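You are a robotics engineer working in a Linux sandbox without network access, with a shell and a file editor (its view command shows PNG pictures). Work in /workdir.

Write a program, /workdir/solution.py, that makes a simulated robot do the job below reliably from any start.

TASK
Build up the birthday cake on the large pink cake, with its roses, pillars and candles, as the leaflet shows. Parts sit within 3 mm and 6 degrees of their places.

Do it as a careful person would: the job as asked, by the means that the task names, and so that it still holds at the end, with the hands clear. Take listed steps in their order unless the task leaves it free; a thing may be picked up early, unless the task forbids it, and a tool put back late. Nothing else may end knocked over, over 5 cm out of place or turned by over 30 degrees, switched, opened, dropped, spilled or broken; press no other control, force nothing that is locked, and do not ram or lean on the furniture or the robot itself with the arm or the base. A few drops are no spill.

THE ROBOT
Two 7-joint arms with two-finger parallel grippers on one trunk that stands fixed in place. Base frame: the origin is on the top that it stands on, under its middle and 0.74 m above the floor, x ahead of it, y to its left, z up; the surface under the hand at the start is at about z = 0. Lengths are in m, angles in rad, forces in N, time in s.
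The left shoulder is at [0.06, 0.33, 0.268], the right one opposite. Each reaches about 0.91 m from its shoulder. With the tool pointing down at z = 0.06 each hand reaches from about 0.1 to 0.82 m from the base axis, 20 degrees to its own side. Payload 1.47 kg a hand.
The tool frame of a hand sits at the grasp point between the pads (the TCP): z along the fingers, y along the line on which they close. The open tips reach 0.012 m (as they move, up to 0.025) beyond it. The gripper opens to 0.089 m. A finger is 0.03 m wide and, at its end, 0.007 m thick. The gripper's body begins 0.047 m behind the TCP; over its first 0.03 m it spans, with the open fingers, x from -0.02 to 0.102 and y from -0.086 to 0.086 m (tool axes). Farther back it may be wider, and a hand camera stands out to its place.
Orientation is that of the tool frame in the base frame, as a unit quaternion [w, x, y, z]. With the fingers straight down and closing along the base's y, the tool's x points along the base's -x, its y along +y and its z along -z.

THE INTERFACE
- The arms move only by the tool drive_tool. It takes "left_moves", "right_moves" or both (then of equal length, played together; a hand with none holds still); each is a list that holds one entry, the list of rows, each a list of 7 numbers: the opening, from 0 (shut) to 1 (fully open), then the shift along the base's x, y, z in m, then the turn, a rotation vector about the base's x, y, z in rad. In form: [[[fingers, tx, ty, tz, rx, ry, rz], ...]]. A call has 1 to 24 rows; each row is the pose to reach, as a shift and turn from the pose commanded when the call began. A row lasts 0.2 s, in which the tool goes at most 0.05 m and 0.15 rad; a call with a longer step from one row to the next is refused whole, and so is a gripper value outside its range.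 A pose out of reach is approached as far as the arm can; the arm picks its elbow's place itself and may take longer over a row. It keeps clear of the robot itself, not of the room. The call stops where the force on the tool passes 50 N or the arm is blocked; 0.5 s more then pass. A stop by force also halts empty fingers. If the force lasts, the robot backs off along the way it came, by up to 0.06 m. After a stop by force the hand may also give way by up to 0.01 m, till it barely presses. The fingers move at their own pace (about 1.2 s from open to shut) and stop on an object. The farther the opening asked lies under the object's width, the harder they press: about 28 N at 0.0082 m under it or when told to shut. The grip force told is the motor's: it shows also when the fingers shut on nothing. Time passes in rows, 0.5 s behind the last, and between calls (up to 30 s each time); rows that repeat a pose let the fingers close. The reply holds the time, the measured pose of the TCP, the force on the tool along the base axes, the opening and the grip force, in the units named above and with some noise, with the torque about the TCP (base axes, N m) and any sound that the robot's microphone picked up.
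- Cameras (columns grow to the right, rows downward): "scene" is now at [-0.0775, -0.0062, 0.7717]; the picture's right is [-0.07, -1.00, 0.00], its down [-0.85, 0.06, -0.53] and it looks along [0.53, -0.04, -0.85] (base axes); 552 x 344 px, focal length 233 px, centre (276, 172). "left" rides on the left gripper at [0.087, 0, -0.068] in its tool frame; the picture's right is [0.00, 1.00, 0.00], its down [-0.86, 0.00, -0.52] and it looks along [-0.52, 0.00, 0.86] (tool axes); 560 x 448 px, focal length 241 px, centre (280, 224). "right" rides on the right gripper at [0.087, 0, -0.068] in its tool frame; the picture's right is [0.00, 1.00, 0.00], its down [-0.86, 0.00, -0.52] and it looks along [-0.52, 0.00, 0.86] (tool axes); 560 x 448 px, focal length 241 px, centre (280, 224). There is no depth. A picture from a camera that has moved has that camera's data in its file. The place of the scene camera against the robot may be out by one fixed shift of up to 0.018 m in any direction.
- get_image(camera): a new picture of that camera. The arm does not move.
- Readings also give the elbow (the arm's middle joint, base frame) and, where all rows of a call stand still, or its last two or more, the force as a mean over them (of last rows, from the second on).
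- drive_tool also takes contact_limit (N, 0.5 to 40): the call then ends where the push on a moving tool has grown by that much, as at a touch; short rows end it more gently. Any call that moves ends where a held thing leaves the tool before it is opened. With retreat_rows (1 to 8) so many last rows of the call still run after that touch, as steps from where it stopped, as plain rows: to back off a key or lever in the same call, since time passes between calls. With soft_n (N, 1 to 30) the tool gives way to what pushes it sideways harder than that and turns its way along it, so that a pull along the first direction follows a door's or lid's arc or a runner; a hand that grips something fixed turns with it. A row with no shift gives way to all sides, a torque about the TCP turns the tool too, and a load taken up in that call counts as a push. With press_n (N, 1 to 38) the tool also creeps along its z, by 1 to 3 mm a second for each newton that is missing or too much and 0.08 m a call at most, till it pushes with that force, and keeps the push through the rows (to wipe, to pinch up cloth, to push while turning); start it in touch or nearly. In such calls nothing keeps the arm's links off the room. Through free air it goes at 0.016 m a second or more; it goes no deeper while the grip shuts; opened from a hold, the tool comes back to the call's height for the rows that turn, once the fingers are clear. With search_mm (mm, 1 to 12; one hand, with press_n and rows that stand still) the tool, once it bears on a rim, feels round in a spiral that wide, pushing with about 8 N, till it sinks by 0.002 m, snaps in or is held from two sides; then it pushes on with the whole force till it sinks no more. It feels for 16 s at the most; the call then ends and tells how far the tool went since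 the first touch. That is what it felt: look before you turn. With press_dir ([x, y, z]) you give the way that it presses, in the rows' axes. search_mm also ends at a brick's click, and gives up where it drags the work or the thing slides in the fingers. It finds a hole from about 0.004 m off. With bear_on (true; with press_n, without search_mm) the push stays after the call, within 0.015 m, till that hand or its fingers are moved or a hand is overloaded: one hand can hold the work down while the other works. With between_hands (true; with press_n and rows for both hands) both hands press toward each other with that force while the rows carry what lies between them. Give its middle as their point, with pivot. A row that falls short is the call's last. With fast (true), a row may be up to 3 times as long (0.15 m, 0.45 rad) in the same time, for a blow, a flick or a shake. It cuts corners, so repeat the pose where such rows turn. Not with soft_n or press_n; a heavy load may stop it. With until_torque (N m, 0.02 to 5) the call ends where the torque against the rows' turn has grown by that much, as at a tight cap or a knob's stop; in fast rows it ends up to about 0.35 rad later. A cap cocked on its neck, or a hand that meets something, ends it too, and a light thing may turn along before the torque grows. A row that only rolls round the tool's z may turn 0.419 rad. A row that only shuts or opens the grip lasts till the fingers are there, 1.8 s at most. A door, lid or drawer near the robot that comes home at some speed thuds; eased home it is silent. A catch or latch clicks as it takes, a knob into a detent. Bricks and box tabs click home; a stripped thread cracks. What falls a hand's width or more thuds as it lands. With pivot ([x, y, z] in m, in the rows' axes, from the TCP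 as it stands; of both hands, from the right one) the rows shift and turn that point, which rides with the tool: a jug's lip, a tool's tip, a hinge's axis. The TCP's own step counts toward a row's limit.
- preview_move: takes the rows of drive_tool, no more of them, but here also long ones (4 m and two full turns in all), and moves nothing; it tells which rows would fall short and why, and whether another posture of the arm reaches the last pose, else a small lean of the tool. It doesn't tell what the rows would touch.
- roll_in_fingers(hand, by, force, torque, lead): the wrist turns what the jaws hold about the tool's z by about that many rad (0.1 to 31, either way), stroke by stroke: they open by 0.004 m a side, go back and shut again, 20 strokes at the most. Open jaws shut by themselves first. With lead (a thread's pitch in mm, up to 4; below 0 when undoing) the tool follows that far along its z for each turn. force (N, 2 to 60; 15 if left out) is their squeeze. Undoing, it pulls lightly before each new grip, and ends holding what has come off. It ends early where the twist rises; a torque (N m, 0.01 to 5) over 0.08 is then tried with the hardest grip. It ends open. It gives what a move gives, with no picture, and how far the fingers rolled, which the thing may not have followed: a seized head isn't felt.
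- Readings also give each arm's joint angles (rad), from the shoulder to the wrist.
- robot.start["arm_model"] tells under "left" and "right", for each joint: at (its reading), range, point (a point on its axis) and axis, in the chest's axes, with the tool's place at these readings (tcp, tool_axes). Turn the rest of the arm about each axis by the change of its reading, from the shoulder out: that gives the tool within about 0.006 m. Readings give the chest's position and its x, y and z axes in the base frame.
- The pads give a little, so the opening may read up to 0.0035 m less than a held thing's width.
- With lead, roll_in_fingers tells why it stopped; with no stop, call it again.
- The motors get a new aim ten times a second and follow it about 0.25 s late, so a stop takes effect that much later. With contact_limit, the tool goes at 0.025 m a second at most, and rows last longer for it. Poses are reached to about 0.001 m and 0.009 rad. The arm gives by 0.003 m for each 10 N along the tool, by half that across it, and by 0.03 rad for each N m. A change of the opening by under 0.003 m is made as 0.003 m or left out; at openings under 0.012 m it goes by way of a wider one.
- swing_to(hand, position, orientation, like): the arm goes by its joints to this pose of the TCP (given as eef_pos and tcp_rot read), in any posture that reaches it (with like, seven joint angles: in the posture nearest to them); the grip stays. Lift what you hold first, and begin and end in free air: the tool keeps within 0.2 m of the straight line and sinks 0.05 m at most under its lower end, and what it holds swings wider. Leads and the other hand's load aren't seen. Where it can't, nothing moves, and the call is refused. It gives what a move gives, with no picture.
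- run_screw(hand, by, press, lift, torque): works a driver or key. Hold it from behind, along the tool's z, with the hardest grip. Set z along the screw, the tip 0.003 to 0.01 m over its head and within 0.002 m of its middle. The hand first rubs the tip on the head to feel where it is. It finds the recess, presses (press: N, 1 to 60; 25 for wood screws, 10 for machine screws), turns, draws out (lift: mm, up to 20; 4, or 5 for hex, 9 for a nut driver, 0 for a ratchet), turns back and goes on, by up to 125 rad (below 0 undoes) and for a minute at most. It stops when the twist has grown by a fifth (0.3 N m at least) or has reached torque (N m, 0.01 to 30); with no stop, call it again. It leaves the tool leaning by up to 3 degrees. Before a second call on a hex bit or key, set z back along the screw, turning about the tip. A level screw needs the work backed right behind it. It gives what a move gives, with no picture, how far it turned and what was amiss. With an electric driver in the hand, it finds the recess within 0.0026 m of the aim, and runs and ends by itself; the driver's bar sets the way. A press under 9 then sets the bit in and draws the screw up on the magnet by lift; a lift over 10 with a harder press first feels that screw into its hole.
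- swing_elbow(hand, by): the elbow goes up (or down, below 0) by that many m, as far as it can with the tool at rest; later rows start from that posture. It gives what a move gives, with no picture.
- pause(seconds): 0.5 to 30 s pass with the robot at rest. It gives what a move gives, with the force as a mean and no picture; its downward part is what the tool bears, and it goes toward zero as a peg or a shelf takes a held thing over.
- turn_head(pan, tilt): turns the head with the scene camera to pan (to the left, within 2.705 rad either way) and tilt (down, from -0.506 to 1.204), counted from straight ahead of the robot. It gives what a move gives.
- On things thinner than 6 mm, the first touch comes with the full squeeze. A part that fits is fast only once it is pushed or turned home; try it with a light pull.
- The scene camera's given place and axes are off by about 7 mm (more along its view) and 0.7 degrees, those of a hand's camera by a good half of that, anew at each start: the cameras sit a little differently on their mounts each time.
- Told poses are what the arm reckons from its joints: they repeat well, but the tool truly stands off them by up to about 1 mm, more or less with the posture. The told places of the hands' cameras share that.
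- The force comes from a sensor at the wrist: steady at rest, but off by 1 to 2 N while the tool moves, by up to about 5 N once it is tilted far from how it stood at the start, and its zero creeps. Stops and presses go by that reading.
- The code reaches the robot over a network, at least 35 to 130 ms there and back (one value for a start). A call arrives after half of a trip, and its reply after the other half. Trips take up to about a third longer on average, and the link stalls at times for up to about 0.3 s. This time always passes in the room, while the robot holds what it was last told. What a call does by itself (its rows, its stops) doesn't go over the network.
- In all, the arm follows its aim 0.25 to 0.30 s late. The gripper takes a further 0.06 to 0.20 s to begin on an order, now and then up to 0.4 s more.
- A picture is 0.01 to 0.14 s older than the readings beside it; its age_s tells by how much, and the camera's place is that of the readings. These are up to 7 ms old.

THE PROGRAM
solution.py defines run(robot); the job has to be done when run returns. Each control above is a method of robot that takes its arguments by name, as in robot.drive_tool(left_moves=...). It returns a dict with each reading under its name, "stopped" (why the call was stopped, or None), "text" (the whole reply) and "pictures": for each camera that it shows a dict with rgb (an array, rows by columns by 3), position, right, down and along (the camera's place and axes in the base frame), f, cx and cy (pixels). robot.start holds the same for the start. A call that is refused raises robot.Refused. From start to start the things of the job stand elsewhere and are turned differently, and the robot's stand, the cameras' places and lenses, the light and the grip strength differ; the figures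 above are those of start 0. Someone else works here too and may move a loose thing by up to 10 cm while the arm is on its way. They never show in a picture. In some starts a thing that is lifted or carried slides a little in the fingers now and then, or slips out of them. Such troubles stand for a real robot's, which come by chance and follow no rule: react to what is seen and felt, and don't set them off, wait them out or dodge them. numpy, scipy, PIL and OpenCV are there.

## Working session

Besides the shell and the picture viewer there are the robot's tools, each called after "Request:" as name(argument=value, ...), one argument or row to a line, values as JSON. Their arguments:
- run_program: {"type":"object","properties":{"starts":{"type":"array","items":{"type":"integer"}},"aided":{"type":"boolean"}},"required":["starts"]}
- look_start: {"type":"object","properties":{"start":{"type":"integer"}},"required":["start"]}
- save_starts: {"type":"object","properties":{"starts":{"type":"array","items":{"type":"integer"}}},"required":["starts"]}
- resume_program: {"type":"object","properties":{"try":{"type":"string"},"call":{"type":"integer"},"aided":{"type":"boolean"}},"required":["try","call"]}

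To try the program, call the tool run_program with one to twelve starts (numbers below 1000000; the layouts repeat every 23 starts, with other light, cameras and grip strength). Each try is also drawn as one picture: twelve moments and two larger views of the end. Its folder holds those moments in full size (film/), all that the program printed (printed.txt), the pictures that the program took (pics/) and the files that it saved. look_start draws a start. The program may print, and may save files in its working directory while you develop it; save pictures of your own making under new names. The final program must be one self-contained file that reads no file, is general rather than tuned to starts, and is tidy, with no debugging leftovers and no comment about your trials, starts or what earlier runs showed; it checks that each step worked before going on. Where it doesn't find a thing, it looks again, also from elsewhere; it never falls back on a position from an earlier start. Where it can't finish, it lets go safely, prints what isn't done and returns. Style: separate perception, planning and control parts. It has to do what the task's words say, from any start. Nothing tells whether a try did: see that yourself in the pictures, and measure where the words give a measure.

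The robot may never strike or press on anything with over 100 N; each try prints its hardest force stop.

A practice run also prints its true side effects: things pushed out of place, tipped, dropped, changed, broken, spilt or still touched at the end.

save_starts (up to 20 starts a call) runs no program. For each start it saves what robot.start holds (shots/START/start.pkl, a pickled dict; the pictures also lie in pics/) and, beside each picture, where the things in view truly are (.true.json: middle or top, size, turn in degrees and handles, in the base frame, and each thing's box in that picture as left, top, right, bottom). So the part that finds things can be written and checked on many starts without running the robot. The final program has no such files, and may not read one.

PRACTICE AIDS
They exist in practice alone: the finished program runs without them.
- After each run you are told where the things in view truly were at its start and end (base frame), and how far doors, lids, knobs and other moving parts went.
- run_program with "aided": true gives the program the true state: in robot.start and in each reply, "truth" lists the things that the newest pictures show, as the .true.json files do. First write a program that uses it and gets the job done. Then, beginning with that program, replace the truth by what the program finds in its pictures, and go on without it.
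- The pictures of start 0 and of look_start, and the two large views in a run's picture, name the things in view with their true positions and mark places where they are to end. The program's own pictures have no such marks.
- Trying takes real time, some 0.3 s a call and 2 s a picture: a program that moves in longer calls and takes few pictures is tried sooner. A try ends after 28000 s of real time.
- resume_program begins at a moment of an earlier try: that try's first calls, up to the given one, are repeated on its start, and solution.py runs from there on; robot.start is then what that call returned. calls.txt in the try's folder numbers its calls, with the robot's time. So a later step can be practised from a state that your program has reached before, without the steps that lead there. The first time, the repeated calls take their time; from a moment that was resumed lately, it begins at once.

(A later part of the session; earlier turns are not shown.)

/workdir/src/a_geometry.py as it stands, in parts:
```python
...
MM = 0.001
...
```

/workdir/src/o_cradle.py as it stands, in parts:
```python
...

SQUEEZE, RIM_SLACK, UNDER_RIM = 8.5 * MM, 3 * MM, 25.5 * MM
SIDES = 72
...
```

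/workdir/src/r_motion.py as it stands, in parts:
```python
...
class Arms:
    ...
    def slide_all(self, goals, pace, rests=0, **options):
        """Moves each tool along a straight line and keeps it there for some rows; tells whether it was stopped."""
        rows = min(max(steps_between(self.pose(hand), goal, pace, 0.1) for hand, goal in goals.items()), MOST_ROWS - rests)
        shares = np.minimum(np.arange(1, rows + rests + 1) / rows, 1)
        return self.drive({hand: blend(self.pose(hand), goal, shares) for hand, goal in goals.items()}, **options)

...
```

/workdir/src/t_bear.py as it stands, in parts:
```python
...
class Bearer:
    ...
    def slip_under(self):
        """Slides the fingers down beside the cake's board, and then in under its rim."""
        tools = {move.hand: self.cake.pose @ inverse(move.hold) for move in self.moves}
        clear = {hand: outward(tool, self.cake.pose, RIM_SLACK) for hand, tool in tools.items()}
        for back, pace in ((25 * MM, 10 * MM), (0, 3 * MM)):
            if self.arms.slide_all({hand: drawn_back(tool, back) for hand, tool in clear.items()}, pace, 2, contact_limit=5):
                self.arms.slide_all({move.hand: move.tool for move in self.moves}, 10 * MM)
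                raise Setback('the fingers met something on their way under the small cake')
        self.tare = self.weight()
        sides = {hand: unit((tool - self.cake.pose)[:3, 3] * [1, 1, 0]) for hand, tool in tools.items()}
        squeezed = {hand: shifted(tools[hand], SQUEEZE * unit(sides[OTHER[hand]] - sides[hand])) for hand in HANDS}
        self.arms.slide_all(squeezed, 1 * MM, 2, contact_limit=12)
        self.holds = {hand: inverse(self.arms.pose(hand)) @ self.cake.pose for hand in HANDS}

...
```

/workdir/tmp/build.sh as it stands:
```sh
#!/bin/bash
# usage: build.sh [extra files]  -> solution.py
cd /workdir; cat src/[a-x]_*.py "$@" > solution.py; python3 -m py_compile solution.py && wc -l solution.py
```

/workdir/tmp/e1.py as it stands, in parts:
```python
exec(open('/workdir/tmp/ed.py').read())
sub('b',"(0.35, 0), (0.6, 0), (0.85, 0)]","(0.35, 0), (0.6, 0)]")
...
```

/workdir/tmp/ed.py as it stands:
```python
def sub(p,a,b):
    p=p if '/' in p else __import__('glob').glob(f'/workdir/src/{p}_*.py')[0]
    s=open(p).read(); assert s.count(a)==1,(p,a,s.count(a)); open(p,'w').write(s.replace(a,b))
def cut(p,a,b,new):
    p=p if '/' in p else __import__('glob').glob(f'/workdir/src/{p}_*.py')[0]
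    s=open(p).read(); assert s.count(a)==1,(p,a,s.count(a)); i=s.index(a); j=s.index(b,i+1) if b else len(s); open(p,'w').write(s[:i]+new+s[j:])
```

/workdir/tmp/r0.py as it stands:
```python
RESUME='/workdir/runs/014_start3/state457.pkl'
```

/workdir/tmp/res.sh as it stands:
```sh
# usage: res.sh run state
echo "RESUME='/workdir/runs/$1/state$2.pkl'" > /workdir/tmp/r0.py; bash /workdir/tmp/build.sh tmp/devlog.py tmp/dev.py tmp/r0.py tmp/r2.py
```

```bash
cd /workdir; cat src/s_scout.py; cat tmp/devlog.py tmp/dev.py
```

```text
# ======================================================================================
# Control: looking
# ======================================================================================

PARTS = {PLATE: 1, ROSES['red']: 3, ROSES['yellow']: 3, CANDLE: 4, PILLAR: 4, HOLDER: 4}
NO_FIT, FAINT_FIT, CLEAR_FIT, MARKS_FIT = 0.08, 0.17, 0.28, 0.2
SEARCHED_HALF = np.array([0.56, 0.30])


class Scout:
    """Takes the cameras to where they can see, and keeps the world up to date."""

    def __init__(self, arms):
        self.arms, self.planner, self.world = arms, arms.planner, arms.planner.world
        self.random = self.planner.random
        self.mat = self.board = self.cake = self.small = None
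        self.seats, self.phantoms = [], []

    def look_at(self, hands, points, blockers, earlier, ranges, elevations, rival=None):
        """A picture of the points; the other arm stays put if its balls are given as the rival."""
        arms, eyes = self.arms, [view.eye for view in earlier]
        options = [option for hand in hands
                   for option in self.planner.viewpoints(hand, arms.mounts[hand], points, blockers, eyes, ranges, elevations,
                                                         arms.joints(hand), arms.body(hand), rival)]
        return arms.picture(arms.go_to_any(options, rival is None))

    def sweep(self, centre, half, heights):
        """Yields pictures, without end, that together show a patch of the table from many sides."""
        points = self.cells(centre, half - 0.03, [MAT_TOP], half.min() / 7).reshape(-1, 3)
        points = points[np.min([norm((points - arm.shoulder)[:, :2]) for arm in self.planner.arms.values()], 0) > 0.1]
        tall = [solid for item in self.world.items if item.summit > 0.07 and item is not UNSEEN for solid in item.solids]
        coverage = Coverage(self.planner, self.arms.mounts, points, heights, tall)
        while True:
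            options = [coverage.next_views(hand, self.arms.joints(hand), self.arms.body(hand)) for hand in HANDS]
            view = self.arms.picture(self.arms.go_to_any(sum(options, [])))
            coverage.note(view.pose)
            yield view

    def cells(self, centre, half, heights, step):
        """A grid (x, y, z, 3) of points round a place, lined up with the mat."""
        sides = [np.arange(-extent, extent, step) for extent in half]
        points = transform(frame(self.mat[:3, :3], centre * [1, 1, 0]), grid(*sides, heights))
        return points.reshape(*map(len, sides), len(heights), 3)

    def survey(self):
        """Finds everything on the table, and where the cameras sit on the hands."""
        self.find_table()
        sweep = self.sweep(self.mat[:3, 3], SEARCHED_HALF, (0.34, 0.45))
        views = list(itertools.islice(sweep, 10))
        views += self.calibrate(views, sweep)
        self.find_furniture(views)
        for _ in range(3):
            cells = self.cells(self.board[:3, 3], SEARCHED_HALF, np.arange(1, 14) * 5 * MM, 5 * MM)
            if not sum(self.add_parts(shape, views, cells) for shape in PARTS):
                return
            views += itertools.islice(sweep, 3)

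    def find_table(self):
        """Finds the grey mat with the head, which looks round if it does not show."""
        self.mat, fit = find_mat(View(self.arms.robot.start['pictures']['scene']))
        for pan in (0.0, 0.4, -0.4):
            if fit > 0.3:
                return
            for hand in HANDS:
                self.arms.step_aside(hand)
            self.arms.robot.turn_head(pan=pan, tilt=1.0)
            self.mat, fit = find_mat(self.arms.picture(None))
        raise Setback('the board was not found')

    def calibrate(self, views, sweep):
        """Finds the large cake and the cameras' mounts, and returns the pictures taken for that."""
        recent, taken = views, []
        for _ in range(3):
            top = find_pink_disc([view.past() for view in recent], self.mat)
            if top is not None:
                fresh = [self.look_down(hand, top, side) for hand in HANDS for side in (-1, 0, 1)]
                pose, mounts, agreeing = calibrate([view.past() for view in recent + fresh], top)
                taken += fresh
                if agreeing > 0.75:
                    break
            recent = list(itertools.islice(sweep, 6))
            taken += recent
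        else:
            raise Setback('the large cake was not found')
        self.arms.mounts.update(mounts)
        for view in views + taken:
            view.pose = view.tool @ mounts[view.hand]
        if not first_hole_is_red([view.past() for view in fresh], pose):
            pose = pose @ frame(about(2, np.pi))
        self.cake = self.world.add(Thing(BIG_CAKE, pose))
        return taken

    def look_down(self, hand, target, side):
        """A picture from above and to one side, with the picture's right turned that way."""
        azimuth = azimuth_of(target - self.planner.arms[hand].shoulder) + 1.7 * side
        offsets = grid(*[np.arange(-2, 3) * 0.02] * 2, [0, 0.04, 0.1, 0.16])
        eyes = target + direction(azimuth) * (0.12 if side else 0.03) + UP * 0.25 + offsets
        poses = camera_poses(self.arms.mounts[hand], target, eyes)
        costs = 8 * norm(offsets)[:, None, None] + 2 * angle_between(poses[..., :3, 0], direction(azimuth))
        options = self.planner.choose(hand, poses.reshape(-1, 4, 4), costs.ravel(), self.arms.joints(hand), self.arms.body(hand))
        return self.arms.picture(self.arms.go_to_any(options))

    def find_furniture(self, views):
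        """Finds the board, the leaflet and the small cake, and with that frees the arms to go low."""
        seen = [view.past(self.cake.solids) for view in views]
        self.board, fit = find_board(seen, self.mat)
        if fit < 0.12:
            raise Setback('the racks were not found')
        for hand in HANDS:
            self.arms.casts[hand] = colour_cast([view for view in seen if view.hand == hand], self.board).astype(np.float32)
        for view in views:
            view.tints -= self.arms.casts[view.hand]
        self.world.items.insert(0, board_at(self.board))
        self.add_leaflet(seen)
        stand = transform(self.board, STAND_PLACE[None])[0] * [1, 1, 0] + UP * (STAND_TOP + SMALL_CAKE.length)
        pose, fit = match_holes(seen, SMALL_CAKE, upright(stand), 0.02, np.radians(np.arange(90)))
        self.small = self.world.add(Thing(SMALL_CAKE, pose))
        self.seats = seats_of(self.cake, self.small)
        self.world.items.remove(UNSEEN)

    def add_leaflet(self, views):
        """Finds the leaflet roughly, and then exactly with a look at each of its sides."""
        sheet, fit = find_leaflet(views, self.board, self.random)
        if fit < 0.1:
            return
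        for side in (-1, 1):
            edge = transform(sheet, SHEET_HALF * grid([0], [side], [-0.6, 0, 0.6]) + [0.02, 0, 0])
            with contextlib.suppress(NoWay):
                view = self.look_at(HANDS, edge, leaflet_at(sheet).solids, [], [0.3, 0.36, 0.42], [1.0, 1.25, 0.75, 1.5])
                views = views + [view.past(self.cake.solids)]
        sheet, fit = find_leaflet(views, self.board, self.random)
        if fit > 0.15:
            self.world.add(leaflet_at(sheet))

    def add_parts(self, shape, views, cells, least=FAINT_FIT):
        """Adds those parts of a shape that the world lacks and the views show; returns how many it still lacks.

        Places where a close look has already shown nothing are doubted.
        """
        lacking = self.lacking(shape)
        found = find_parts(shape, views, cells, self.world, lacking, self.random) if lacking else []
        found = [(fit - 0.1 * sum(ghost.shape is shape and ghost.distance(thing.middle) < 5 * MM for ghost in self.phantoms), thing)
                 for fit, thing in found]
        found = sorted(found, key=lambda entry: -entry[0])[:lacking]
        return lacking - len([self.world.add(thing) for fit, thing in found if fit > least])

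    def lacking(self, shape):
        return PARTS[shape] - sum(thing.shape is shape for thing in self.world.things())

    def placed(self):
        return [seat for step in self.seats for seat in step if seat.part]

    def loose(self, shape):
        placed = [seat.part for seat in self.placed()]
        return [thing for thing in self.world.things() if thing.shape is shape and thing not in placed]

    def forget(self, thing):
        """Gives up a part that is not where it was thought to be."""
        self.world.items.remove(thing)
        raise Lost(thing.shape, thing.middle)

    def inspect(self, thing):
        """Looks at a loose part from two sides, or more if it shows poorly, and corrects its pose; returns the views."""
        shape, views, fit = thing.shape, [], 0.0
        points = thing.top + np.outer(np.linspace(0, 0.7 * shape.length, 4), thing.axis) + UP * min(shape.radius, 5 * MM)
        cells = self.cells(thing.middle, np.full(2, 0.02 + shape.radius), thing.middle[2] + np.arange(-5, 6) * 4 * MM, 4 * MM)
        while len(views) < 2 or (len(views) < 4 and -NO_FIT < fit < CLEAR_FIT):
            views.append(self.look_at(HANDS, points, self.world.solids([thing]), views, 0.14 + 1.2 * shape.radius + np.array([0, 0.04, 0.09]),
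                                      [0.85 if len(views) < 2 else 0.55, 0.65, 1.1, 1.35]))
            if len(views) > 1:
                found = find_parts(shape, views, cells, self.world.without(thing), 0, self.random, [thing.middle])
                fit, seen = found[0] if found else (-1.0, None)
        if fit < FAINT_FIT:
            self.phantoms.append(thing)
            self.forget(thing)
        thing.place(seen.pose)
        return views

    def check(self, thing, views):
        """Corrects a loose part's pose with the help of the last view, in which it has to show."""
        views, platforms = [view.past(self.world.solids([thing])) for view in views], self.world.platforms(thing.middle, 0.08)
        fit = Fitter(thing.shape, views[-1:], self.random, platforms).refine(thing.pose, 1.5 * MM, 0.05, 0.02, rounds=5)[2]
        if fit < NO_FIT and views[-1].sees(thing.middle, thing.shape.radius):
            self.forget(thing)
        fitter = Fitter(thing.shape, views, self.random, platforms)
        level, plumb = abs(thing.axis[2]) < 1e-6, abs(thing.axis[2]) > 1 - 1e-6
        thing.place(fitter.refine(thing.pose, 1.2 * MM, 0 if plumb else (0 if level else 0.06, 0.06), 0.02)[0])

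    def search(self, shape, spot):
        """Looks for a missing part round the spot, and then all over the table."""
        heights = np.arange(1, max(thing.summit for thing in self.world.things()) / 5 / MM + 6) * 5 * MM
        for centre, half, eye_heights, counts in ((spot, np.full(2, 0.17), (0.24, 0.36), (3, 2)),
                                                  (self.board[:3, 3], SEARCHED_HALF + 0.1, (0.3, 0.45), (8, 4, 4))):
            sweep, views = self.sweep(centre, half, eye_heights), []
            for count in counts:
                views += itertools.islice(sweep, count)
                if not self.add_parts(shape, views, self.cells(centre, half, heights, 5 * MM), 0.25):
                    return

    def landmarks(self, cake, focus, hidden=None):
        """The marks by which a cake is found; one of its holes may be hidden by a part that is not yet noted there."""
        filled = [seat for seat in self.placed() if seat.host is cake and seat.hole is not None]
        holes = sorted(set(range(len(cake.shape.holes))) - {seat.hole for seat in filled} - {hidden})
        return Landmarks(cake, holes, [seat.part for seat in filled], focus)

    def move(self, thing, motion):
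        """Notes that a thing has moved, with all that it carries."""
        thing.place(motion @ thing.pose)
        for seat in self.placed():
            if seat.host is thing:
                self.move(seat.part, motion)

    def register(self, views, seat, held=(), hidden=None):
        """Corrects the place of the seat's cake and the views so that both agree about the seat; returns the views."""
        marks, solids, views = self.landmarks(seat.host, seat.mouth, hidden), self.world.solids() + list(held), list(views)
        found = {i: marks.offset(view.past(solids, 11 * MM)) for i, view in enumerate(views) if unit(view.eye - seat.mouth)[2] > 0.33}
        offsets = {i: offset for i, (offset, fit, _) in found.items() if fit > MARKS_FIT}
        if not offsets:
            if any(fit < MARKS_FIT / 2 and shown > 0.8 for _, fit, shown in found.values()):
                raise Lost(seat.host.shape, seat.host.top)
            return views
        shift = common_shift([views[i] for i in offsets], np.array(list(offsets.values())), seat.mouth)
        self.move(seat.host, frame(origin=shift))
        for i, offset in offsets.items():
            sight = unit(seat.mouth - views[i].eye)
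            views[i] = views[i].moved(shift - sight * (shift @ sight) - offset)
        return views

    def views_round(self, thing, ranges, elevations):
        """Two pictures of a thing's top from different sides."""
        points, views = thing.top + UP * MM + 0.6 * thing.shape.radii[0] * circle(4), []
        for _ in range(2):
            views.append(self.look_at(HANDS, points, self.world.solids([thing]), views, ranges, elevations))
        return views

    def locate(self, cake, span, rise=0.0):
        """Corrects a cake's pose by its marks; it may be off by that much sideways and upward."""
        views = self.views_round(cake, 1.5 * cake.shape.radius + np.array([0.06, 0.1, 0.15]), [0.85, 1.05, 0.7])
        marks = self.landmarks(cake, cake.top)
        views = [view.past(self.world.solids([cake, *marks.parts])) for view in views]
        motion, fit = marks.motion(views, span, np.pi / 4, rise, self.random)
        if fit < MARKS_FIT:
            raise Lost(cake.shape, cake.top)
        self.move(cake, motion)

    def search_cake(self, shape):
        """Looks for a cake that is not where it was."""
        if shape is SMALL_CAKE:
            return self.locate(self.small, 40 * MM)
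        views = itertools.islice(self.sweep(self.cake.top, np.full(2, 0.2), (0.36, 0.45)), 4)
        top = find_pink_disc([view.past() for view in views], self.mat)
        if top is not None:
            self.move(self.cake, frame(origin=(top - self.cake.top) * [1, 1, 0]))
        return self.locate(self.cake, 20 * MM)

    def find_spike(self, seat):
        """Moves the small cake's seat to where the plate's spike truly stands."""
        plate = next(other.part for other in self.placed() if other.shape is PLATE)
        views = self.register(self.views_round(plate, [0.22, 0.26, 0.3], [0.7, 0.9]), seat)
        fitter = Fitter(PLATE, [view.past(self.world.solids([plate])) for view in views], self.random)
        pose, _, fit = fitter.refine(plate.pose, 1.5 * MM, 0.01, 0.01)
        if fit > FAINT_FIT:
            seat.shift((pose - seat.pose)[:3, 3] * [1, 1, 0])

    def gauge(self, part, seat):
        """How far a part that has been left in a seat is from home."""
        cameras = {hand: self.arms.pose(hand) @ self.arms.mounts[hand] for hand in HANDS}
        views = [self.arms.picture(hand) for hand, camera in cameras.items()
                 if norm(seat.mouth - camera[:3, 3]) < 0.3 and angle_between(seat.mouth - camera[:3, 3], camera[:3, 2]) < 0.75]
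        for attempt in range(3):
            if attempt or not views:
                views = [self.look_at(HANDS, part.top[None] + UP * MM, self.world.solids([part]), views, [0.16, 0.2, 0.25], [0.6, 0.8])]
            views = self.register(views, seat, hidden=seat.hole)
            height, fit = height_over_seat([view.past(self.world.solids([part])) for view in views], seat)
            if fit > FAINT_FIT:
                return height
        return self.forget(part)

    def review(self, seats):
        """Looks over filled seats; one whose part does not show in it counts as free again."""
        views = []
        while seats and len(views) < 4:
            tops = np.array([seat.part.top + UP * MM for seat in seats])
            views.append(self.look_at(HANDS, tops, self.world.solids(), views, [0.2, 0.25, 0.3], [0.75, 0.6, 0.95]))
            found = [height_over_seat([views[-1].past(self.world.solids([seat.part]))], seat) for seat in seats]
            seats = [seat for seat, (height, fit) in zip(seats, found) if fit < FAINT_FIT or height > 4 * MM]
        for seat in seats:
            seat.part = None

    def watch(self, hand, thing, seat, track):
        """Pictures from both hands of a thing held over its seat; `track` lists postures that the hand will take."""
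        arm, views = self.planner.arms[hand], [self.arms.picture(hand)]
        ends = thing.top + np.outer(thing.shape.length - np.array([0, 5, 12, 22]) * MM, thing.axis)
        points = np.vstack([seat.mouth + UP * MM + 3 * MM * circle(3), ends])
        blockers = self.world.solids() + arm.solids(self.arms.joints(hand), self.arms.pose(hand), self.arms.opening(hand))
        rival = self.planner.occupied(hand, np.vstack([track, self.arms.joints(hand)]), self.arms.body(hand))
        looks = [(points, np.array([0.14, 0.17, 0.21, 0.27]), [0.6, 0.45, 0.8])]
        if thing.shape is PLATE:
            looks = [(transform(thing.pose, FEET + UP * 8 * MM), np.array([0.17, 0.2, 0.24, 0.3]), [0.12, 0.03, 0.22])] * 2
        for points, ranges, elevations in looks:
            with contextlib.suppress(NoWay):
                views.append(self.look_at([OTHER[hand]], points, blockers, views, ranges, elevations, rival))
        return views
import pickle, time
_LOG = open('log.txt', 'a', buffering=1)
def log(*a):
    with np.printoptions(precision=4, suppress=True, linewidth=200):
        print(*a, file=_LOG)
class Spy:
    """dev only: logs every call"""
    def __init__(s, robot):
        s.r = robot; s.start = robot.start; s.Refused = robot.Refused; s.n = 0; s.t0 = time.time(); s.truth = None; s.cpu = time.process_time()
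    def __getattr__(s, name):
        f = getattr(s.r, name)
        def call(**kw):
            s.n += 1; cpu = time.process_time() - s.cpu
            try: o = f(**kw)
            except s.Refused as e:
                log(f'#{s.n}', name, 'REFUSED', e); s.n -= 1; raise
            s.cpu = time.process_time()
            s.truth = o.get('truth', s.truth)
            hs = [h for h in HANDS if kw.get('hand') == h or h + '_moves' in kw]
            txt = f'   #{s.n} {name} rt={time.time()-s.t0:.0f} cpu={cpu:.1f} t={o.get("clock")} ' + ' '.join(f'{k}={v}' for k, v in kw.items() if k not in ('left_moves','right_moves','position','orientation','like','hand'))
            for h in hs:
                if name == 'drive_tool': txt += f' {h} n={len(kw[h+"_moves"][0])} d={np.round(np.array(kw[h+"_moves"][0][-1][1:4])*1000,1)}'
                if name == 'swing_to': txt += f' {h} err={np.round((np.array(o[h+"_eef_pos"])-kw["position"])*1000,1)} dq={np.abs(np.array(o[h+"_joint angles"])-kw["like"]).max():.2f}'
                txt += f' p={o[h+"_eef_pos"]} F={o.get(h+"_mean force",o[h+"_force"])} w={o[h+"_opening"]} q={np.round(o[h+"_joint angles"],2).tolist()}'
            if o.get('stopped'): txt += ' STOPPED ' + str(o['stopped'])
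            odd = {k: v for k, v in o.items() if not k.startswith(('left_','right_','chest','head','truth','text','pictures','clock','stopped','arm_model')) and 'allow' not in k}
            if odd: txt += ' ' + str(odd)
            log(txt); return o
        return call
import os, traceback
KEY={'red rose':'red sugar','yellow rose':'yellow sugar','pillar':'pillar','holder':'holder','candle':'twist','plate':'separator','small cake':'small white','large cake':'large pink'}
SHAPES={s.name:s for s in (PLATE,*ROSES.values(),CANDLE,PILLAR,HOLDER,BIG_CAKE,SMALL_CAKE,FOOT,BOARD)}
G={}
def vs(shape,pose):
    T=[x for x in (G['robot'].truth or []) if KEY[shape.name] in x['name']]
    c=pose[:3,3]+pose[:3,2]*(0.039 if shape is PLATE else shape.length)/2; tilt=np.degrees(angle_between(pose[:3,2],-UP))
    if not T: return f'at {np.round(c,4)} tilt {tilt:.0f}'
    x=min(T,key=lambda x:norm(c-x['centre'])); return f'at {np.round(c,3)} err {np.round((c-x["centre"])*1000,1)} tilt {tilt:.0f}/{x.get("tilt")}'
def desc(m): return None if m is None else f'{m.hand[0]} {"E" if abs(m.hold[1,2])>.7 else "b"}{np.degrees(np.arctan2(m.hold[0,2],m.hold[2,2])):.0f} t{np.degrees(angle_between(m.tool[:3,2],-UP)):.0f} w{m.opening*1000:.0f} c{m.cost:.1f}'
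def hook(owner,name,before=None,after=None):
    f=owner[name] if isinstance(owner,dict) else getattr(owner,name)
    def g(*a,**k):
        if before: before(*a,**k)
        r=f(*a,**k)
        if after: after(r,*a,**k)
        return r
    owner.__setitem__(name,g) if isinstance(owner,dict) else setattr(owner,name,g)
class Pk(pickle.Pickler):
    def persistent_id(s,o):
        if isinstance(o,Shape): return ('shape',o.name)
        if isinstance(o,type) and o.__name__ in globals() and globals()[o.__name__] is o: return ('class',o.__name__)
        if isinstance(o,np.ndarray) and o.dtype==np.float32 and o.ndim>1 and o.size>10000: return ('none',0)
class Upk(pickle.Unpickler):
    def persistent_load(s,p): return SHAPES[p[1]] if p[0]=='shape' else globals()[p[1]] if p[0]=='class' else None
def dump(name,o):
    with open(name,'wb') as f: Pk(f).dump(o)
def save_state(b,tag):
    n=G['robot'].n; sc=b.scout
    dump(f'state{n}.pkl',dict(items=b.world.items,scout={k:v for k,v in vars(sc).items() if k not in('arms','planner','world','random')},arms={k:v for k,v in vars(b.arms).items() if k not in ('robot','planner')},held=b.held,n=n,start={k:v for k,v in G['start'].items() if k in('arm_model','chest axes','chest position')}))
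    log(f'== STATE {n} {tag} t={b.arms.reading.get("clock")} rt={time.time()-G["robot"].t0:.0f}')
def load_state(robot,path):
    d=Upk(open(path,'rb')).load(); robot.start={**robot.start,**d['start']}; b=Builder(robot); G['start']=d['start']
    b.world.items[:]=d['items']; vars(b.scout).update(d['scout']); vars(b.arms).update(d['arms']); b.held=d['held']; robot.n=d['n']; return b
def pic(r,arms,hand):
    r.n=G['robot'].n; r.cast=arms.casts.get(hand); r.truth=G['robot'].truth; dump(f'view{r.n}.pkl',r)
hook(Arms,'picture',after=pic)
hook(Builder,'advance',before=lambda b,seats:save_state(b,f'{seats[0].shape.name} {len(seats)}'))
hook(Builder,'recover',before=lambda b,t:log('!! TROUBLE',type(t).__name__,t))
hook(Builder,'choose',after=lambda r,b,seat:log('* plan',r[0].name,desc(r[1]),'>',desc(r[2])))
hook(Scout,'inspect',before=lambda s,t:log('* inspect',t.name,vs(t.shape,t.pose)),after=lambda r,s,t:log('*   ->',vs(t.shape,t.pose),[v.n for v in r]))
hook(Scout,'check',after=lambda r,s,t,v:log('* check',vs(t.shape,t.pose),v[-1].n))
hook(globals(),'find_parts',after=lambda r,sh,*a:log('* found',sh.name,np.round([f for f,t in r],2)))
hook(globals(),'find_mat',after=lambda r,*a:log('* mat',round(r[1],2)))
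hook(globals(),'calibrate',after=lambda r,*a:log('* calib',round(r[2],2),vs(BIG_CAKE,r[0])))
hook(Landmarks,'offset',after=lambda r,m,v,**k:log('* offset',v.hand,v.n,np.round(r[0]*1000,1),round(r[1],2),round(r[2],2),f'd={norm(v.eye-m.focus):.2f} el={np.degrees(np.arcsin(unit(v.eye-m.focus)[2])):.0f}'))
def _held(r,sh,views,pose,tool,rnd,trust):
    log('* held',vs(sh,r[0]),f'fit {r[1]:.2f} moved',np.round((r[0]-pose)[:3,3]*1000,1),f'{np.degrees(angle_between(r[0][:3,2],pose[:3,2])):.1f}'); dump(f'held{G["robot"].n}.pkl',dict(shape=sh,views=[(v.n,v.pose) for v in views],pose=r[0],prior=pose,items=G['b'].world.items))
hook(globals(),'fit_held',after=_held)
hook(globals(),'turn_to_feet',after=lambda r,v,p:log('* feet',round(r[1],2),np.degrees(azimuth_of(r[0][:3,0]))%90))
hook(Arms,'press',after=lambda r,*a:log('* pressed, short',round(r*1000,1)))
hook(Handling,'tamping',after=lambda r,*a:log('* TAMP',desc(r)))
hook(Builder,'confirm',after=lambda r,b,t,seat:log('* SEATED',t.name,vs(t.shape,seat.pose)))
hook(globals(),'height_over_seat',after=lambda r,*a:log('* height',round(r[0]*1000,1),round(r[1],2)))
def begin(robot,resume=None):
    robot=G['robot']=Spy(robot); G['start']=robot.start
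    G['b']=b=load_state(robot,resume) if resume else Builder(robot)
    return b
def _moved(r,arms,hand):
    T=G['robot'].truth or []; K=G.setdefault('known',{})
    for t in T:
        if t['name'].count('cake') and 'pillar' not in t['name'] or 'separator' in t['name'] or 'leaflet' in t['name']:
            c=np.array(t['centre'])
            if t['name'] in K and norm(c-K[t['name']])>0.0025: log('* MOVED',t['name'],K[t['name']],c,t.get('tilt'),t.get('turn'))
            if t['name'] not in K or norm(c-K[t['name']])>0.0025: K[t['name']]=c
hook(Arms,'picture',after=_moved)
hook(Builder,'serves',after=lambda r,b,put,*a:log('* serves',r,desc(put)))
hook(Landmarks,'motion',after=lambda r,m,*a:log('* motion',np.round((transform(r[0],m.top[None])[0]-m.top)*1000,1),round(np.degrees(azimuth_of(r[0][:3,0])),1),'fit',round(r[1],2)))
hook(Scout,'locate',after=lambda r,s,c,*a:log('* locate',c.name,vs(c.shape,c.pose)))
hook(Builder,'mount',after=lambda r,b,seat:log('* NOTE','SMALL' if seat.part else 'cleared'))
hook(Builder,'drag',before=lambda b,t:log('* NOTE drag'))
hook(Handling,'dragging',after=lambda r,*a:log('* dragplan',r and (r[0].cost,r[0].opening,r[1])))
hook(Scout,'review',after=lambda r,s,seats:log('* NOTE','R'+''.join('?' for x in seats if not x.part)))
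hook(globals(),'find_leaflet',after=lambda r,*a:log('* leaflet',r[0][:3,3],r[0][:3,0],round(r[1],2),[(t['centre'],t.get('yaw')) for t in G['robot'].truth or [] if 'leaflet' in t['name']]))
hook(Scout,'find_spike',after=lambda r,s,seat:log('* spike',np.round(seat.place[:3,3]*1000,1),vs(PLATE,shifted(seat.pose,-UP*.030))))
hook(Bearer,'weight',after=lambda r,b:log('* weight',round(r,2),b.arms.force('left'),b.arms.force('right'),*([vs(SMALL_CAKE,b.pose())] if b.holds else [])))
hook(globals(),'plan_cradle',after=lambda r,*a:log('* cradle',r and [desc(m) for m in r.moves]))
```

```bash
cd /workdir; cat tmp/r2.py; bash tmp/res.sh 014_start3 457
```

```text
def run(robot):
    b=begin(robot,globals().get('RESUME'))
    try: b.build()
    except Exception: log(traceback.format_exc()); print(traceback.format_exc()[-300:])
    save_state(b,'end'); b.finish(); print(b.undone()); log('* NOTE','DONE' if not b.undone() else 'UNDONE')
2782 solution.py
```

Request:
resume_program(
  try="014_start3",
  call=457,
  aided=true,
)

```text
start 3: the program ran to its end; ended at 1244 s after 369 calls; force stops 0; side effects: none; picture: runs/018_start3/film.png
truly, at the start (base frame, m): large pink cake middle [0.463, -0.032, 0.049], turned 135.0 degrees; spiked cake pillar middle [0.429, -0.236, 0.014], turned -23.0 degrees; spiked cake pillar middle [0.404, -0.177, 0.019], turned 152.0 degrees; spiked cake pillar middle [0.569, -0.234, 0.021], turned 46.0 degrees; spiked cake pillar middle [0.578, -0.368, 0.036], turned -131.0 degrees; red sugar rose middle [0.679, -0.401, 0.029], turned -12.0 degrees; yellow sugar rose middle [0.82, -0.166, 0.019], turned -25.0 degrees; red sugar rose middle [0.761, -0.314, 0.029], turned -71.0 degrees; yellow sugar rose middle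 [0.632, -0.3, 0.029], turned 85.0 degrees; red sugar rose middle [0.648, -0.007, 0.029], turned 141.0 degrees; yellow sugar rose middle [0.689, -0.061, 0.029], turned -42.0 degrees; separator plate middle [0.598, -0.166, 0.03], turned 135.0 degrees; small white cake middle [0.216, 0.131, 0.066], turned 135.0 degrees; gold candle holder middle [0.487, 0.142, 0.027], turned 162.0 degrees; blue twist candle middle [0.392, 0.202, 0.039], turned 135.0 degrees; gold candle holder middle [0.18, 0.026, 0.017], turned 130.0 degrees
truly, at the end (base frame, m): large pink cake middle [0.463, -0.032, 0.049], turned 135.0 degrees; spiked cake pillar middle [0.464, 0.008, 0.101], turned -62.0 degrees; spiked cake pillar middle [0.503, -0.032, 0.101], turned 26.0 degrees; spiked cake pillar middle [0.423, -0.032, 0.101], turned -65.0 degrees; red sugar rose middle [0.41, 0.021, 0.086], turned 144.0 degrees; yellow sugar rose middle [0.482, 0.041, 0.086], turned 104.0 degrees; red sugar rose middle [0.444, -0.104, 0.086], turned -54.0 degrees; yellow sugar rose middle [0.391, -0.051, 0.086], turned -23.0 degrees; red sugar rose middle [0.535, -0.012, 0.086], turned 55.0 degrees; yellow sugar rose middle [0.516, -0.084, 0.086], turned -6.0 degrees; small white cake middle [0.464, -0.034, 0.17], turned 136.0 degrees; gold candle holder middle [0.434, -0.034, 0.196], turned 8.0 degrees; blue twist candle middle [0.463, -0.005, 0.229], turned 84.0 degrees; gold candle holder middle [0.465, -0.063, 0.196], turned 170.0 degrees; blue twist candle middle [0.434, -0.034, 0.229], turned -112.0 degrees; gold candle holder middle [0.494, -0.034, 0.196], turned 159.0 degrees
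[]
```

```bash
cd /workdir; python3 tmp/sum.py 018; grep -E '^(\*|!!|==)' runs/018_start3/log.txt | grep -v -E 'offset' | cut -c1-150 | head -60
```

```text
3: R R touch12@496 MOVED(small)@518 SMALL@521 h held(35.8,1/0,0.53)@583 h h h R held(234.1,1/0,0.36)@693 c c c c R R DONE@826
* height 1.5 0.36
* height -0.7 0.44
* height -0.7 0.55
* height -0.2 0.43
* height -3.0 0.0
* height -3.0 0.0
* height 1.8 0.65
* height 0.8 0.46
* NOTE R
* height 1.3 0.16
* height 0.3 0.21
* height 9.3 0.07
* height 10.0 0.14
* height 10.0 0.06
* height -0.2 0.37
* height -3.0 0.0
* height -3.0 0.0
* height -1.5 0.31
* height 0.5 0.45
* NOTE R
== STATE 475 small cake 1 t=706.6 rt=29
* spike [  -0.7   -0.2 -110. ] at [ 0.463 -0.032  0.147] err [ 0.2 -1.3 -0.6] tilt 0/0
* motion [-0.4  0.2 -0. ] 0.0 fit 0.5
* locate small cake at [0.216 0.131 0.065] err [-0.4  0.  -0.5] tilt 0/0
* cradle ['l b-30 t30 w55 c3.3', 'r b-36 t36 w86 c3.0']
* weight -0.83 [-0.26 -0.04  0.29] [-0.23 -0.86  0.54]
* weight 3.64 [-0.26  1.6  -1.47] [-0.06 -2.4  -1.34] at [0.216 0.132 0.079] err [-0.2  1.7  1.9] tilt 0/1
* weight 3.27 [-0.26  2.42 -1.17] [-0.24 -3.07 -1.27] at [ 0.463 -0.033  0.201] err [-0.1  0.5  4.2] tilt 0/2
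* weight 3.36 [-0.44  2.07 -1.33] [ 0.04 -2.76 -1.2 ] at [ 0.463 -0.033  0.192] err [-0.6  1.4  4.4] tilt 0/3
* weight 3.12 [-0.5   0.98 -1.35] [ 0.13 -1.19 -0.94] at [ 0.463 -0.032  0.188] err [-0.7  0.5  4.5] tilt 0/2
* weight 3.29 [-0.36  1.9  -1.22] [ 0.15 -2.48 -1.24] at [ 0.464 -0.032  0.183] err [-0.2  0.7  4.5] tilt 0/2
* MOVED small white cake [0.216 0.131 0.066] [ 0.464 -0.034  0.17 ] 0 None
* motion [ 0.6 -1.6 -0.8] 1.1 fit 0.53
* locate small cake at [ 0.464 -0.034  0.169] err [-0.2  0.1 -1.4] tilt 0/0
* NOTE SMALL
== STATE 521 holder 4 t=800.4 rt=193
* inspect holder at [0.239 0.346 0.016] err [-0.3  0.9 -1. ] tilt 0/0
* found holder [0.54]
*   -> at [0.239 0.345 0.017] err [-0.4  0.1  0. ] tilt 0/0 [526, 530]
* plan holder l b20 t20 w31 c0.5 > l b20 t20 w25 c1.6
* check at [0.239 0.345 0.017] err [-0.2  0.2 -0. ] tilt 0/0 534
* held at [ 0.493 -0.034  0.232] err [-0.6 -0.6  0.3] tilt 1/0 fit 0.59 moved [-0.4 -0.6 -0.5] 0.7
* pressed, short -0.7
* height 0.3 0.67
* SEATED holder at [ 0.493 -0.033  0.195] err [-0.5 -0.3 -1.4] tilt 0/0
== STATE 558 holder 3 t=854.6 rt=284
* inspect holder at [0.286 0.223 0.028] err [ 0.4 -0.2 -0.7] tilt 0/0
* found holder [0.58]
*   -> at [0.286 0.223 0.029] err [-201.    80.8    1.8] tilt 0/0 [562, 565]
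* plan holder l b0 t0 w31 c0.7 > l b0 t0 w25 c1.7
* check at [0.286 0.223 0.029] err [ 0.1 -0.3 -0.2] tilt 0/0 569
* held at [ 0.462 -0.004  0.232] err [-32.1  28.9  35.8] tilt 1/0 fit 0.53 moved [-0.5 -0.3 -0.3] 0.8
* pressed, short -0.2
* height -0.2 0.62
* SEATED holder at [ 0.463 -0.004  0.195] err [-31.   29.1  -1.4] tilt 0/0
== STATE 594 holder 2 t=911.4 rt=373
* inspect holder at [0.18  0.027 0.017] err [ 0.   0.6 -0.2] tilt 0/0
* found holder [0.56]
*   -> at [0.18  0.027 0.017] err [ 0.3  0.5 -0. ] tilt 0/0 [599, 603]
* plan holder l b20 t20 w31 c1.0 > l b20 t20 w25 c2.1
```

View /workdir/runs/018_start3/film.png

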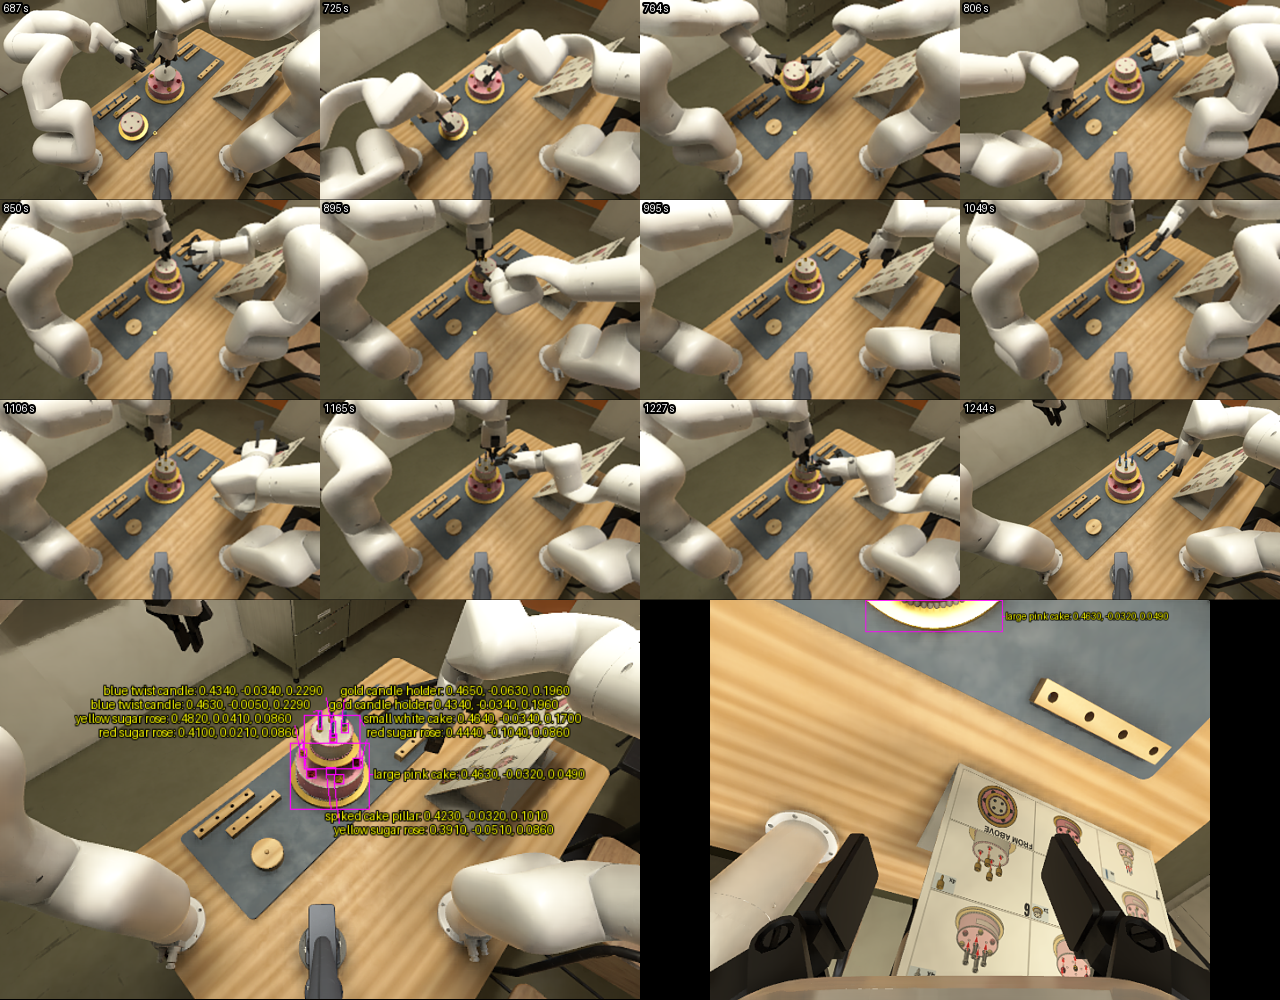

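```bash
cd /workdir; grep -E '^   #(49[2-9]|50[0-9]|51[0-4]) ' runs/018_start3/log.txt | sed -E 's/rt=[0-9]+ cpu=[0-9.]+ //; s/ q=\[[^]]*\]//g; s/ w=[0-9.]+//g' | cut -c1-330; cat tmp/sum.py
```

```text
   #492 swing_to t=734.8  left err=[0.  0.3 0.2] dq=0.05 p=[0.2255, 0.2458, 0.0867] F=[-0.3, -0.3, 0.2]
   #493 drive_tool t=737.1 contact_limit=5 left n=6 d=[ -1.3 -15.3 -26.2] p=[0.2241, 0.2306, 0.0604] F=[-0.14, -0.04, 0.16] right n=6 d=[ -0.1  17.5 -24.2] p=[0.2154, 0.0414, 0.052] F=[0.11, -0.49, 0.42]
   #494 drive_tool t=739.9 contact_limit=5 left n=11 d=[ -1.  -12.5 -21.5] p=[0.2227, 0.218, 0.0389] F=[-0.18, -0.11, 0.24] right n=11 d=[  0.2  14.7 -20. ] p=[0.2158, 0.0563, 0.0323] F=[-0.15, -0.75, 0.56]
   #495 pause t=741.1 seconds=0.5
   #496 drive_tool t=744.5 contact_limit=12 left n=14 d=[ -0.2 -11.4  -0. ] p=[0.2239, 0.2103, 0.0381] F=[-0.95, 10.79, 0.94] right n=14 d=[ 0.2 11.4 -0.3] p=[0.2159, 0.0615, 0.0306] F=[0.04, -11.22, 1.32] STOPPED stopped in row 14 (right hand): the force on the tool changed by as much as was asked; the commanded pose now lies o
   #497 drive_tool t=747.7  left n=13 d=[ 0.  0. 14.] p=[0.2239, 0.2109, 0.0519] F=[-0.2, 1.6, -1.6] right n=13 d=[ 0. -0. 14.] p=[0.2162, 0.0622, 0.044] F=[0.0, -2.6, -1.4]
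   #498 pause t=748.9 seconds=0.5
   #499 drive_tool t=752.4  left n=14 d=[-0.1 -0.3 76.5] p=[0.2238, 0.2101, 0.1289] F=[-0.7, 3.0, -1.6] right n=14 d=[-0.2 -0.3 76.4] p=[0.2157, 0.061, 0.1205] F=[0.2, -3.8, -1.5]
   #500 drive_tool t=755.8  left n=14 d=[-0.1 -0.3 76.5] p=[0.2237, 0.2103, 0.2051] F=[-0.1, 2.6, -1.6] right n=14 d=[-0.2 -0.3 76.4] p=[0.2153, 0.061, 0.1968] F=[-0.4, -3.4, -1.4]
   #501 drive_tool t=760.1  left n=18 d=[ 82.7 -54.4   0.1] p=[0.3063, 0.1552, 0.205] F=[0.0, 2.1, -1.4] right n=18 d=[ 82.6 -54.4  -0. ] p=[0.2984, 0.0072, 0.1974] F=[-0.5, -2.7, -1.2]
   #502 drive_tool t=764.4  left n=18 d=[ 82.7 -54.4   0.1] p=[0.3892, 0.1005, 0.2052] F=[-0.4, 2.5, -1.3] right n=18 d=[ 82.6 -54.4  -0. ] p=[0.3809, -0.0476, 0.1971] F=[0.0, -2.9, -1.3]
   #503 drive_tool t=768.7  left n=18 d=[ 82.7 -54.4   0.1] p=[0.472, 0.0468, 0.2053] F=[-0.4, 2.4, -1.4] right n=18 d=[ 82.6 -54.4  -0. ] p=[0.4635, -0.102, 0.1971] F=[0.0, -3.0, -1.4]
   #504 drive_tool t=771.2  left n=9 d=[ -0.4   0.2 -31.2] p=[0.4714, 0.047, 0.1743] F=[-0.5, 1.2, -1.3] right n=9 d=[ -0.4   0.1 -31. ] p=[0.4628, -0.1015, 0.166] F=[-0.1, -2.1, -1.2]
   #505 drive_tool t=772.6  left n=4 d=[ 0.3 -0.2 -0.1] p=[0.4715, 0.0465, 0.1739] F=[-0.4, 2.4, -1.2] right n=4 d=[ 0.3 -0.2  0.1] p=[0.4628, -0.1019, 0.166] F=[-0.1, -3.1, -1.3]
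   #506 pause t=773.8 seconds=0.5
   #507 drive_tool t=777.1 contact_limit=5 left n=13 d=[ 0.   0.  -8.8] p=[0.4716, 0.0465, 0.1653] F=[-0.5, 2.1, -1.2] right n=13 d=[ 0.  -0.  -8.8] p=[0.4635, -0.1019, 0.1568] F=[0.1, -2.7, -1.2]
   #508 pause t=778.2 seconds=0.5
   #509 drive_tool t=780.5 contact_limit=5 left n=8 d=[ 0.  0. -5.] p=[0.4715, 0.0468, 0.1602] F=[-0.4, 1.1, -1.5] right n=8 d=[ 0. -0. -5.] p=[0.4632, -0.1019, 0.1521] F=[0.3, -1.3, -1.0]
   #510 pause t=781.6 seconds=0.5
   #511 drive_tool t=783.9 contact_limit=5 left n=8 d=[ 0.   0.  -5.2] p=[0.4721, 0.0469, 0.1548] F=[-0.3, 2.2, -1.4] right n=8 d=[ 0.   0.  -5.2] p=[0.4638, -0.1016, 0.1474] F=[0.1, -2.6, -1.2]
   #512 pause t=785.0 seconds=0.5
   #513 drive_tool t=789.5 contact_limit=5 left n=19 d=[  0.   -0.  -14.1] p=[0.4723, 0.0465, 0.1418] F=[-0.5, 2.6, 0.4] right n=19 d=[  0.   -0.  -14.1] p=[0.4635, -0.1014, 0.1332] F=[-0.1, -1.9, 0.6]
   #514 drive_tool t=792.4  left n=11 d=[-1.   9.2 -0.1] p=[0.4706, 0.0557, 0.1412] F=[-0.3, -0.2, 0.0] right n=11 d=[ 0.1 -6.8  2.1] p=[0.4633, -0.1082, 0.1357] F=[0.0, -0.4, 0.5]
import sys,re,glob
for f in sorted(glob.glob(f'/workdir/runs/{sys.argv[1]}_start*/log.txt'),key=lambda p:int(p.split('start')[1].split('/')[0])):
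    if len(sys.argv)>2 and f.split('start')[1].split('/')[0] not in sys.argv[2:]: continue
    out=[];n=0;last=None;rep=0
    for l in open(f):
        m=re.match(r'   #(\d+)',l); w=None
        if m:
            n=m.group(1)
            if 'STOPPED' in l and 'contact_limit' not in l: w='HARDSTOP'
            elif 'STOPPED' in l: w='touch'+re.search(r'limit=([\d]+)',l).group(1)
        elif 'REFUSED' in l: w='refused'
        elif l.startswith('!! TROUBLE'): w='['+l[11:].strip()[:46]+']'
        elif l.startswith('* plan') and '> None' in l: w='lay'
        elif l.startswith('* SEATED'):
            k=l.split()[2]; w=k[0] if k not in('plate',) else 'PLATE'
        elif l.startswith('* TAMP'): w='tamp'
        elif l.startswith('* MOVED'): w='MOVED('+l.split()[2]+')'
        elif l.startswith('* held'):
            m=re.search(r'err \[(.*?)\] tilt (\d+)/(\d+) fit ([-\d.]+)',l)
            if m:
                e=max(abs(float(x)) for x in m.group(1).split())
                if e>1.6 or int(m.group(2))>5 or int(m.group(3))>5 or float(m.group(4))<.2: w=f'held({e},{m.group(2)}/{m.group(3)},{m.group(4)})'
        elif l.startswith('Traceback'): w='END'
        elif l.startswith('* NOTE'): w=l[7:].strip()
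        if w:
            if len(w)==1 or w=='PLATE': out.append(w)
            elif w in [o.split('@')[0] for o in out[-3:]] and w[0]=='[': out[-1]+='+'
            else: out.append(f'{w}@{n}')
    print(f.split('/')[-2][9:]+':',' '.join(out))
```

```bash
cd /workdir; grep -E '^   #(49[4-9]|500|513|514) drive' runs/018_start3/log.txt | grep -oE '#[0-9]+|w=[0-9.]+|STOPPED.*' | tr '\n' ' '; echo; grep -E '#49[67]' runs/018_start3/log.txt | grep -oE 'q=\[[^]]*\]'
```

```text
#494 w=0.0547 w=0.0861 #496 w=0.0547 w=0.0861 STOPPED stopped in row 14 (right hand): the force on the tool changed by as much as was asked; the commanded pose now lies on the row's line, as far along as the tool got #497 w=0.0547 w=0.0845 #499 w=0.0547 w=0.0845 #500 w=0.0547 w=0.0845 #513 w=0.0547 w=0.0845 #514 w=0.0547 w=0.0872 
q=[-0.35, 0.15, 0.02, 2.9, -2.13, -0.56, 0.16]
q=[0.81, 0.35, 0.04, 2.74, -0.77, -0.57, 0.05]
q=[-0.32, 0.09, 0.02, 2.89, -2.2, -0.6, 0.27]
q=[0.77, 0.3, 0.07, 2.73, -0.85, -0.52, 0.13]
```

```bash
cd /workdir; python3 - <<'EOF'
exec(open('/workdir/tmp/ed.py').read())
sub('o',"= 8.5 * MM, 3 * MM,","= 7 * MM, 3 * MM,")
sub('t',"slide_all(squeezed, 1 * MM, 2, contact_limit=12)","slide_all(squeezed, 1 * MM, 2, contact_limit=14)")
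EOF
bash tmp/build.sh tmp/devlog.py tmp/dev.py tmp/r1.py; cat tmp/r1.py
```

```text
2781 solution.py
def run(robot):
    b=begin(robot,globals().get('RESUME'))
    try: b.build()
    except Exception: log(traceback.format_exc()); print(traceback.format_exc()[-300:])
    save_state(b,'end'); b.finish(); print(b.undone()); log('* NOTE','DONE' if not b.undone() else 'UNDONE')
```

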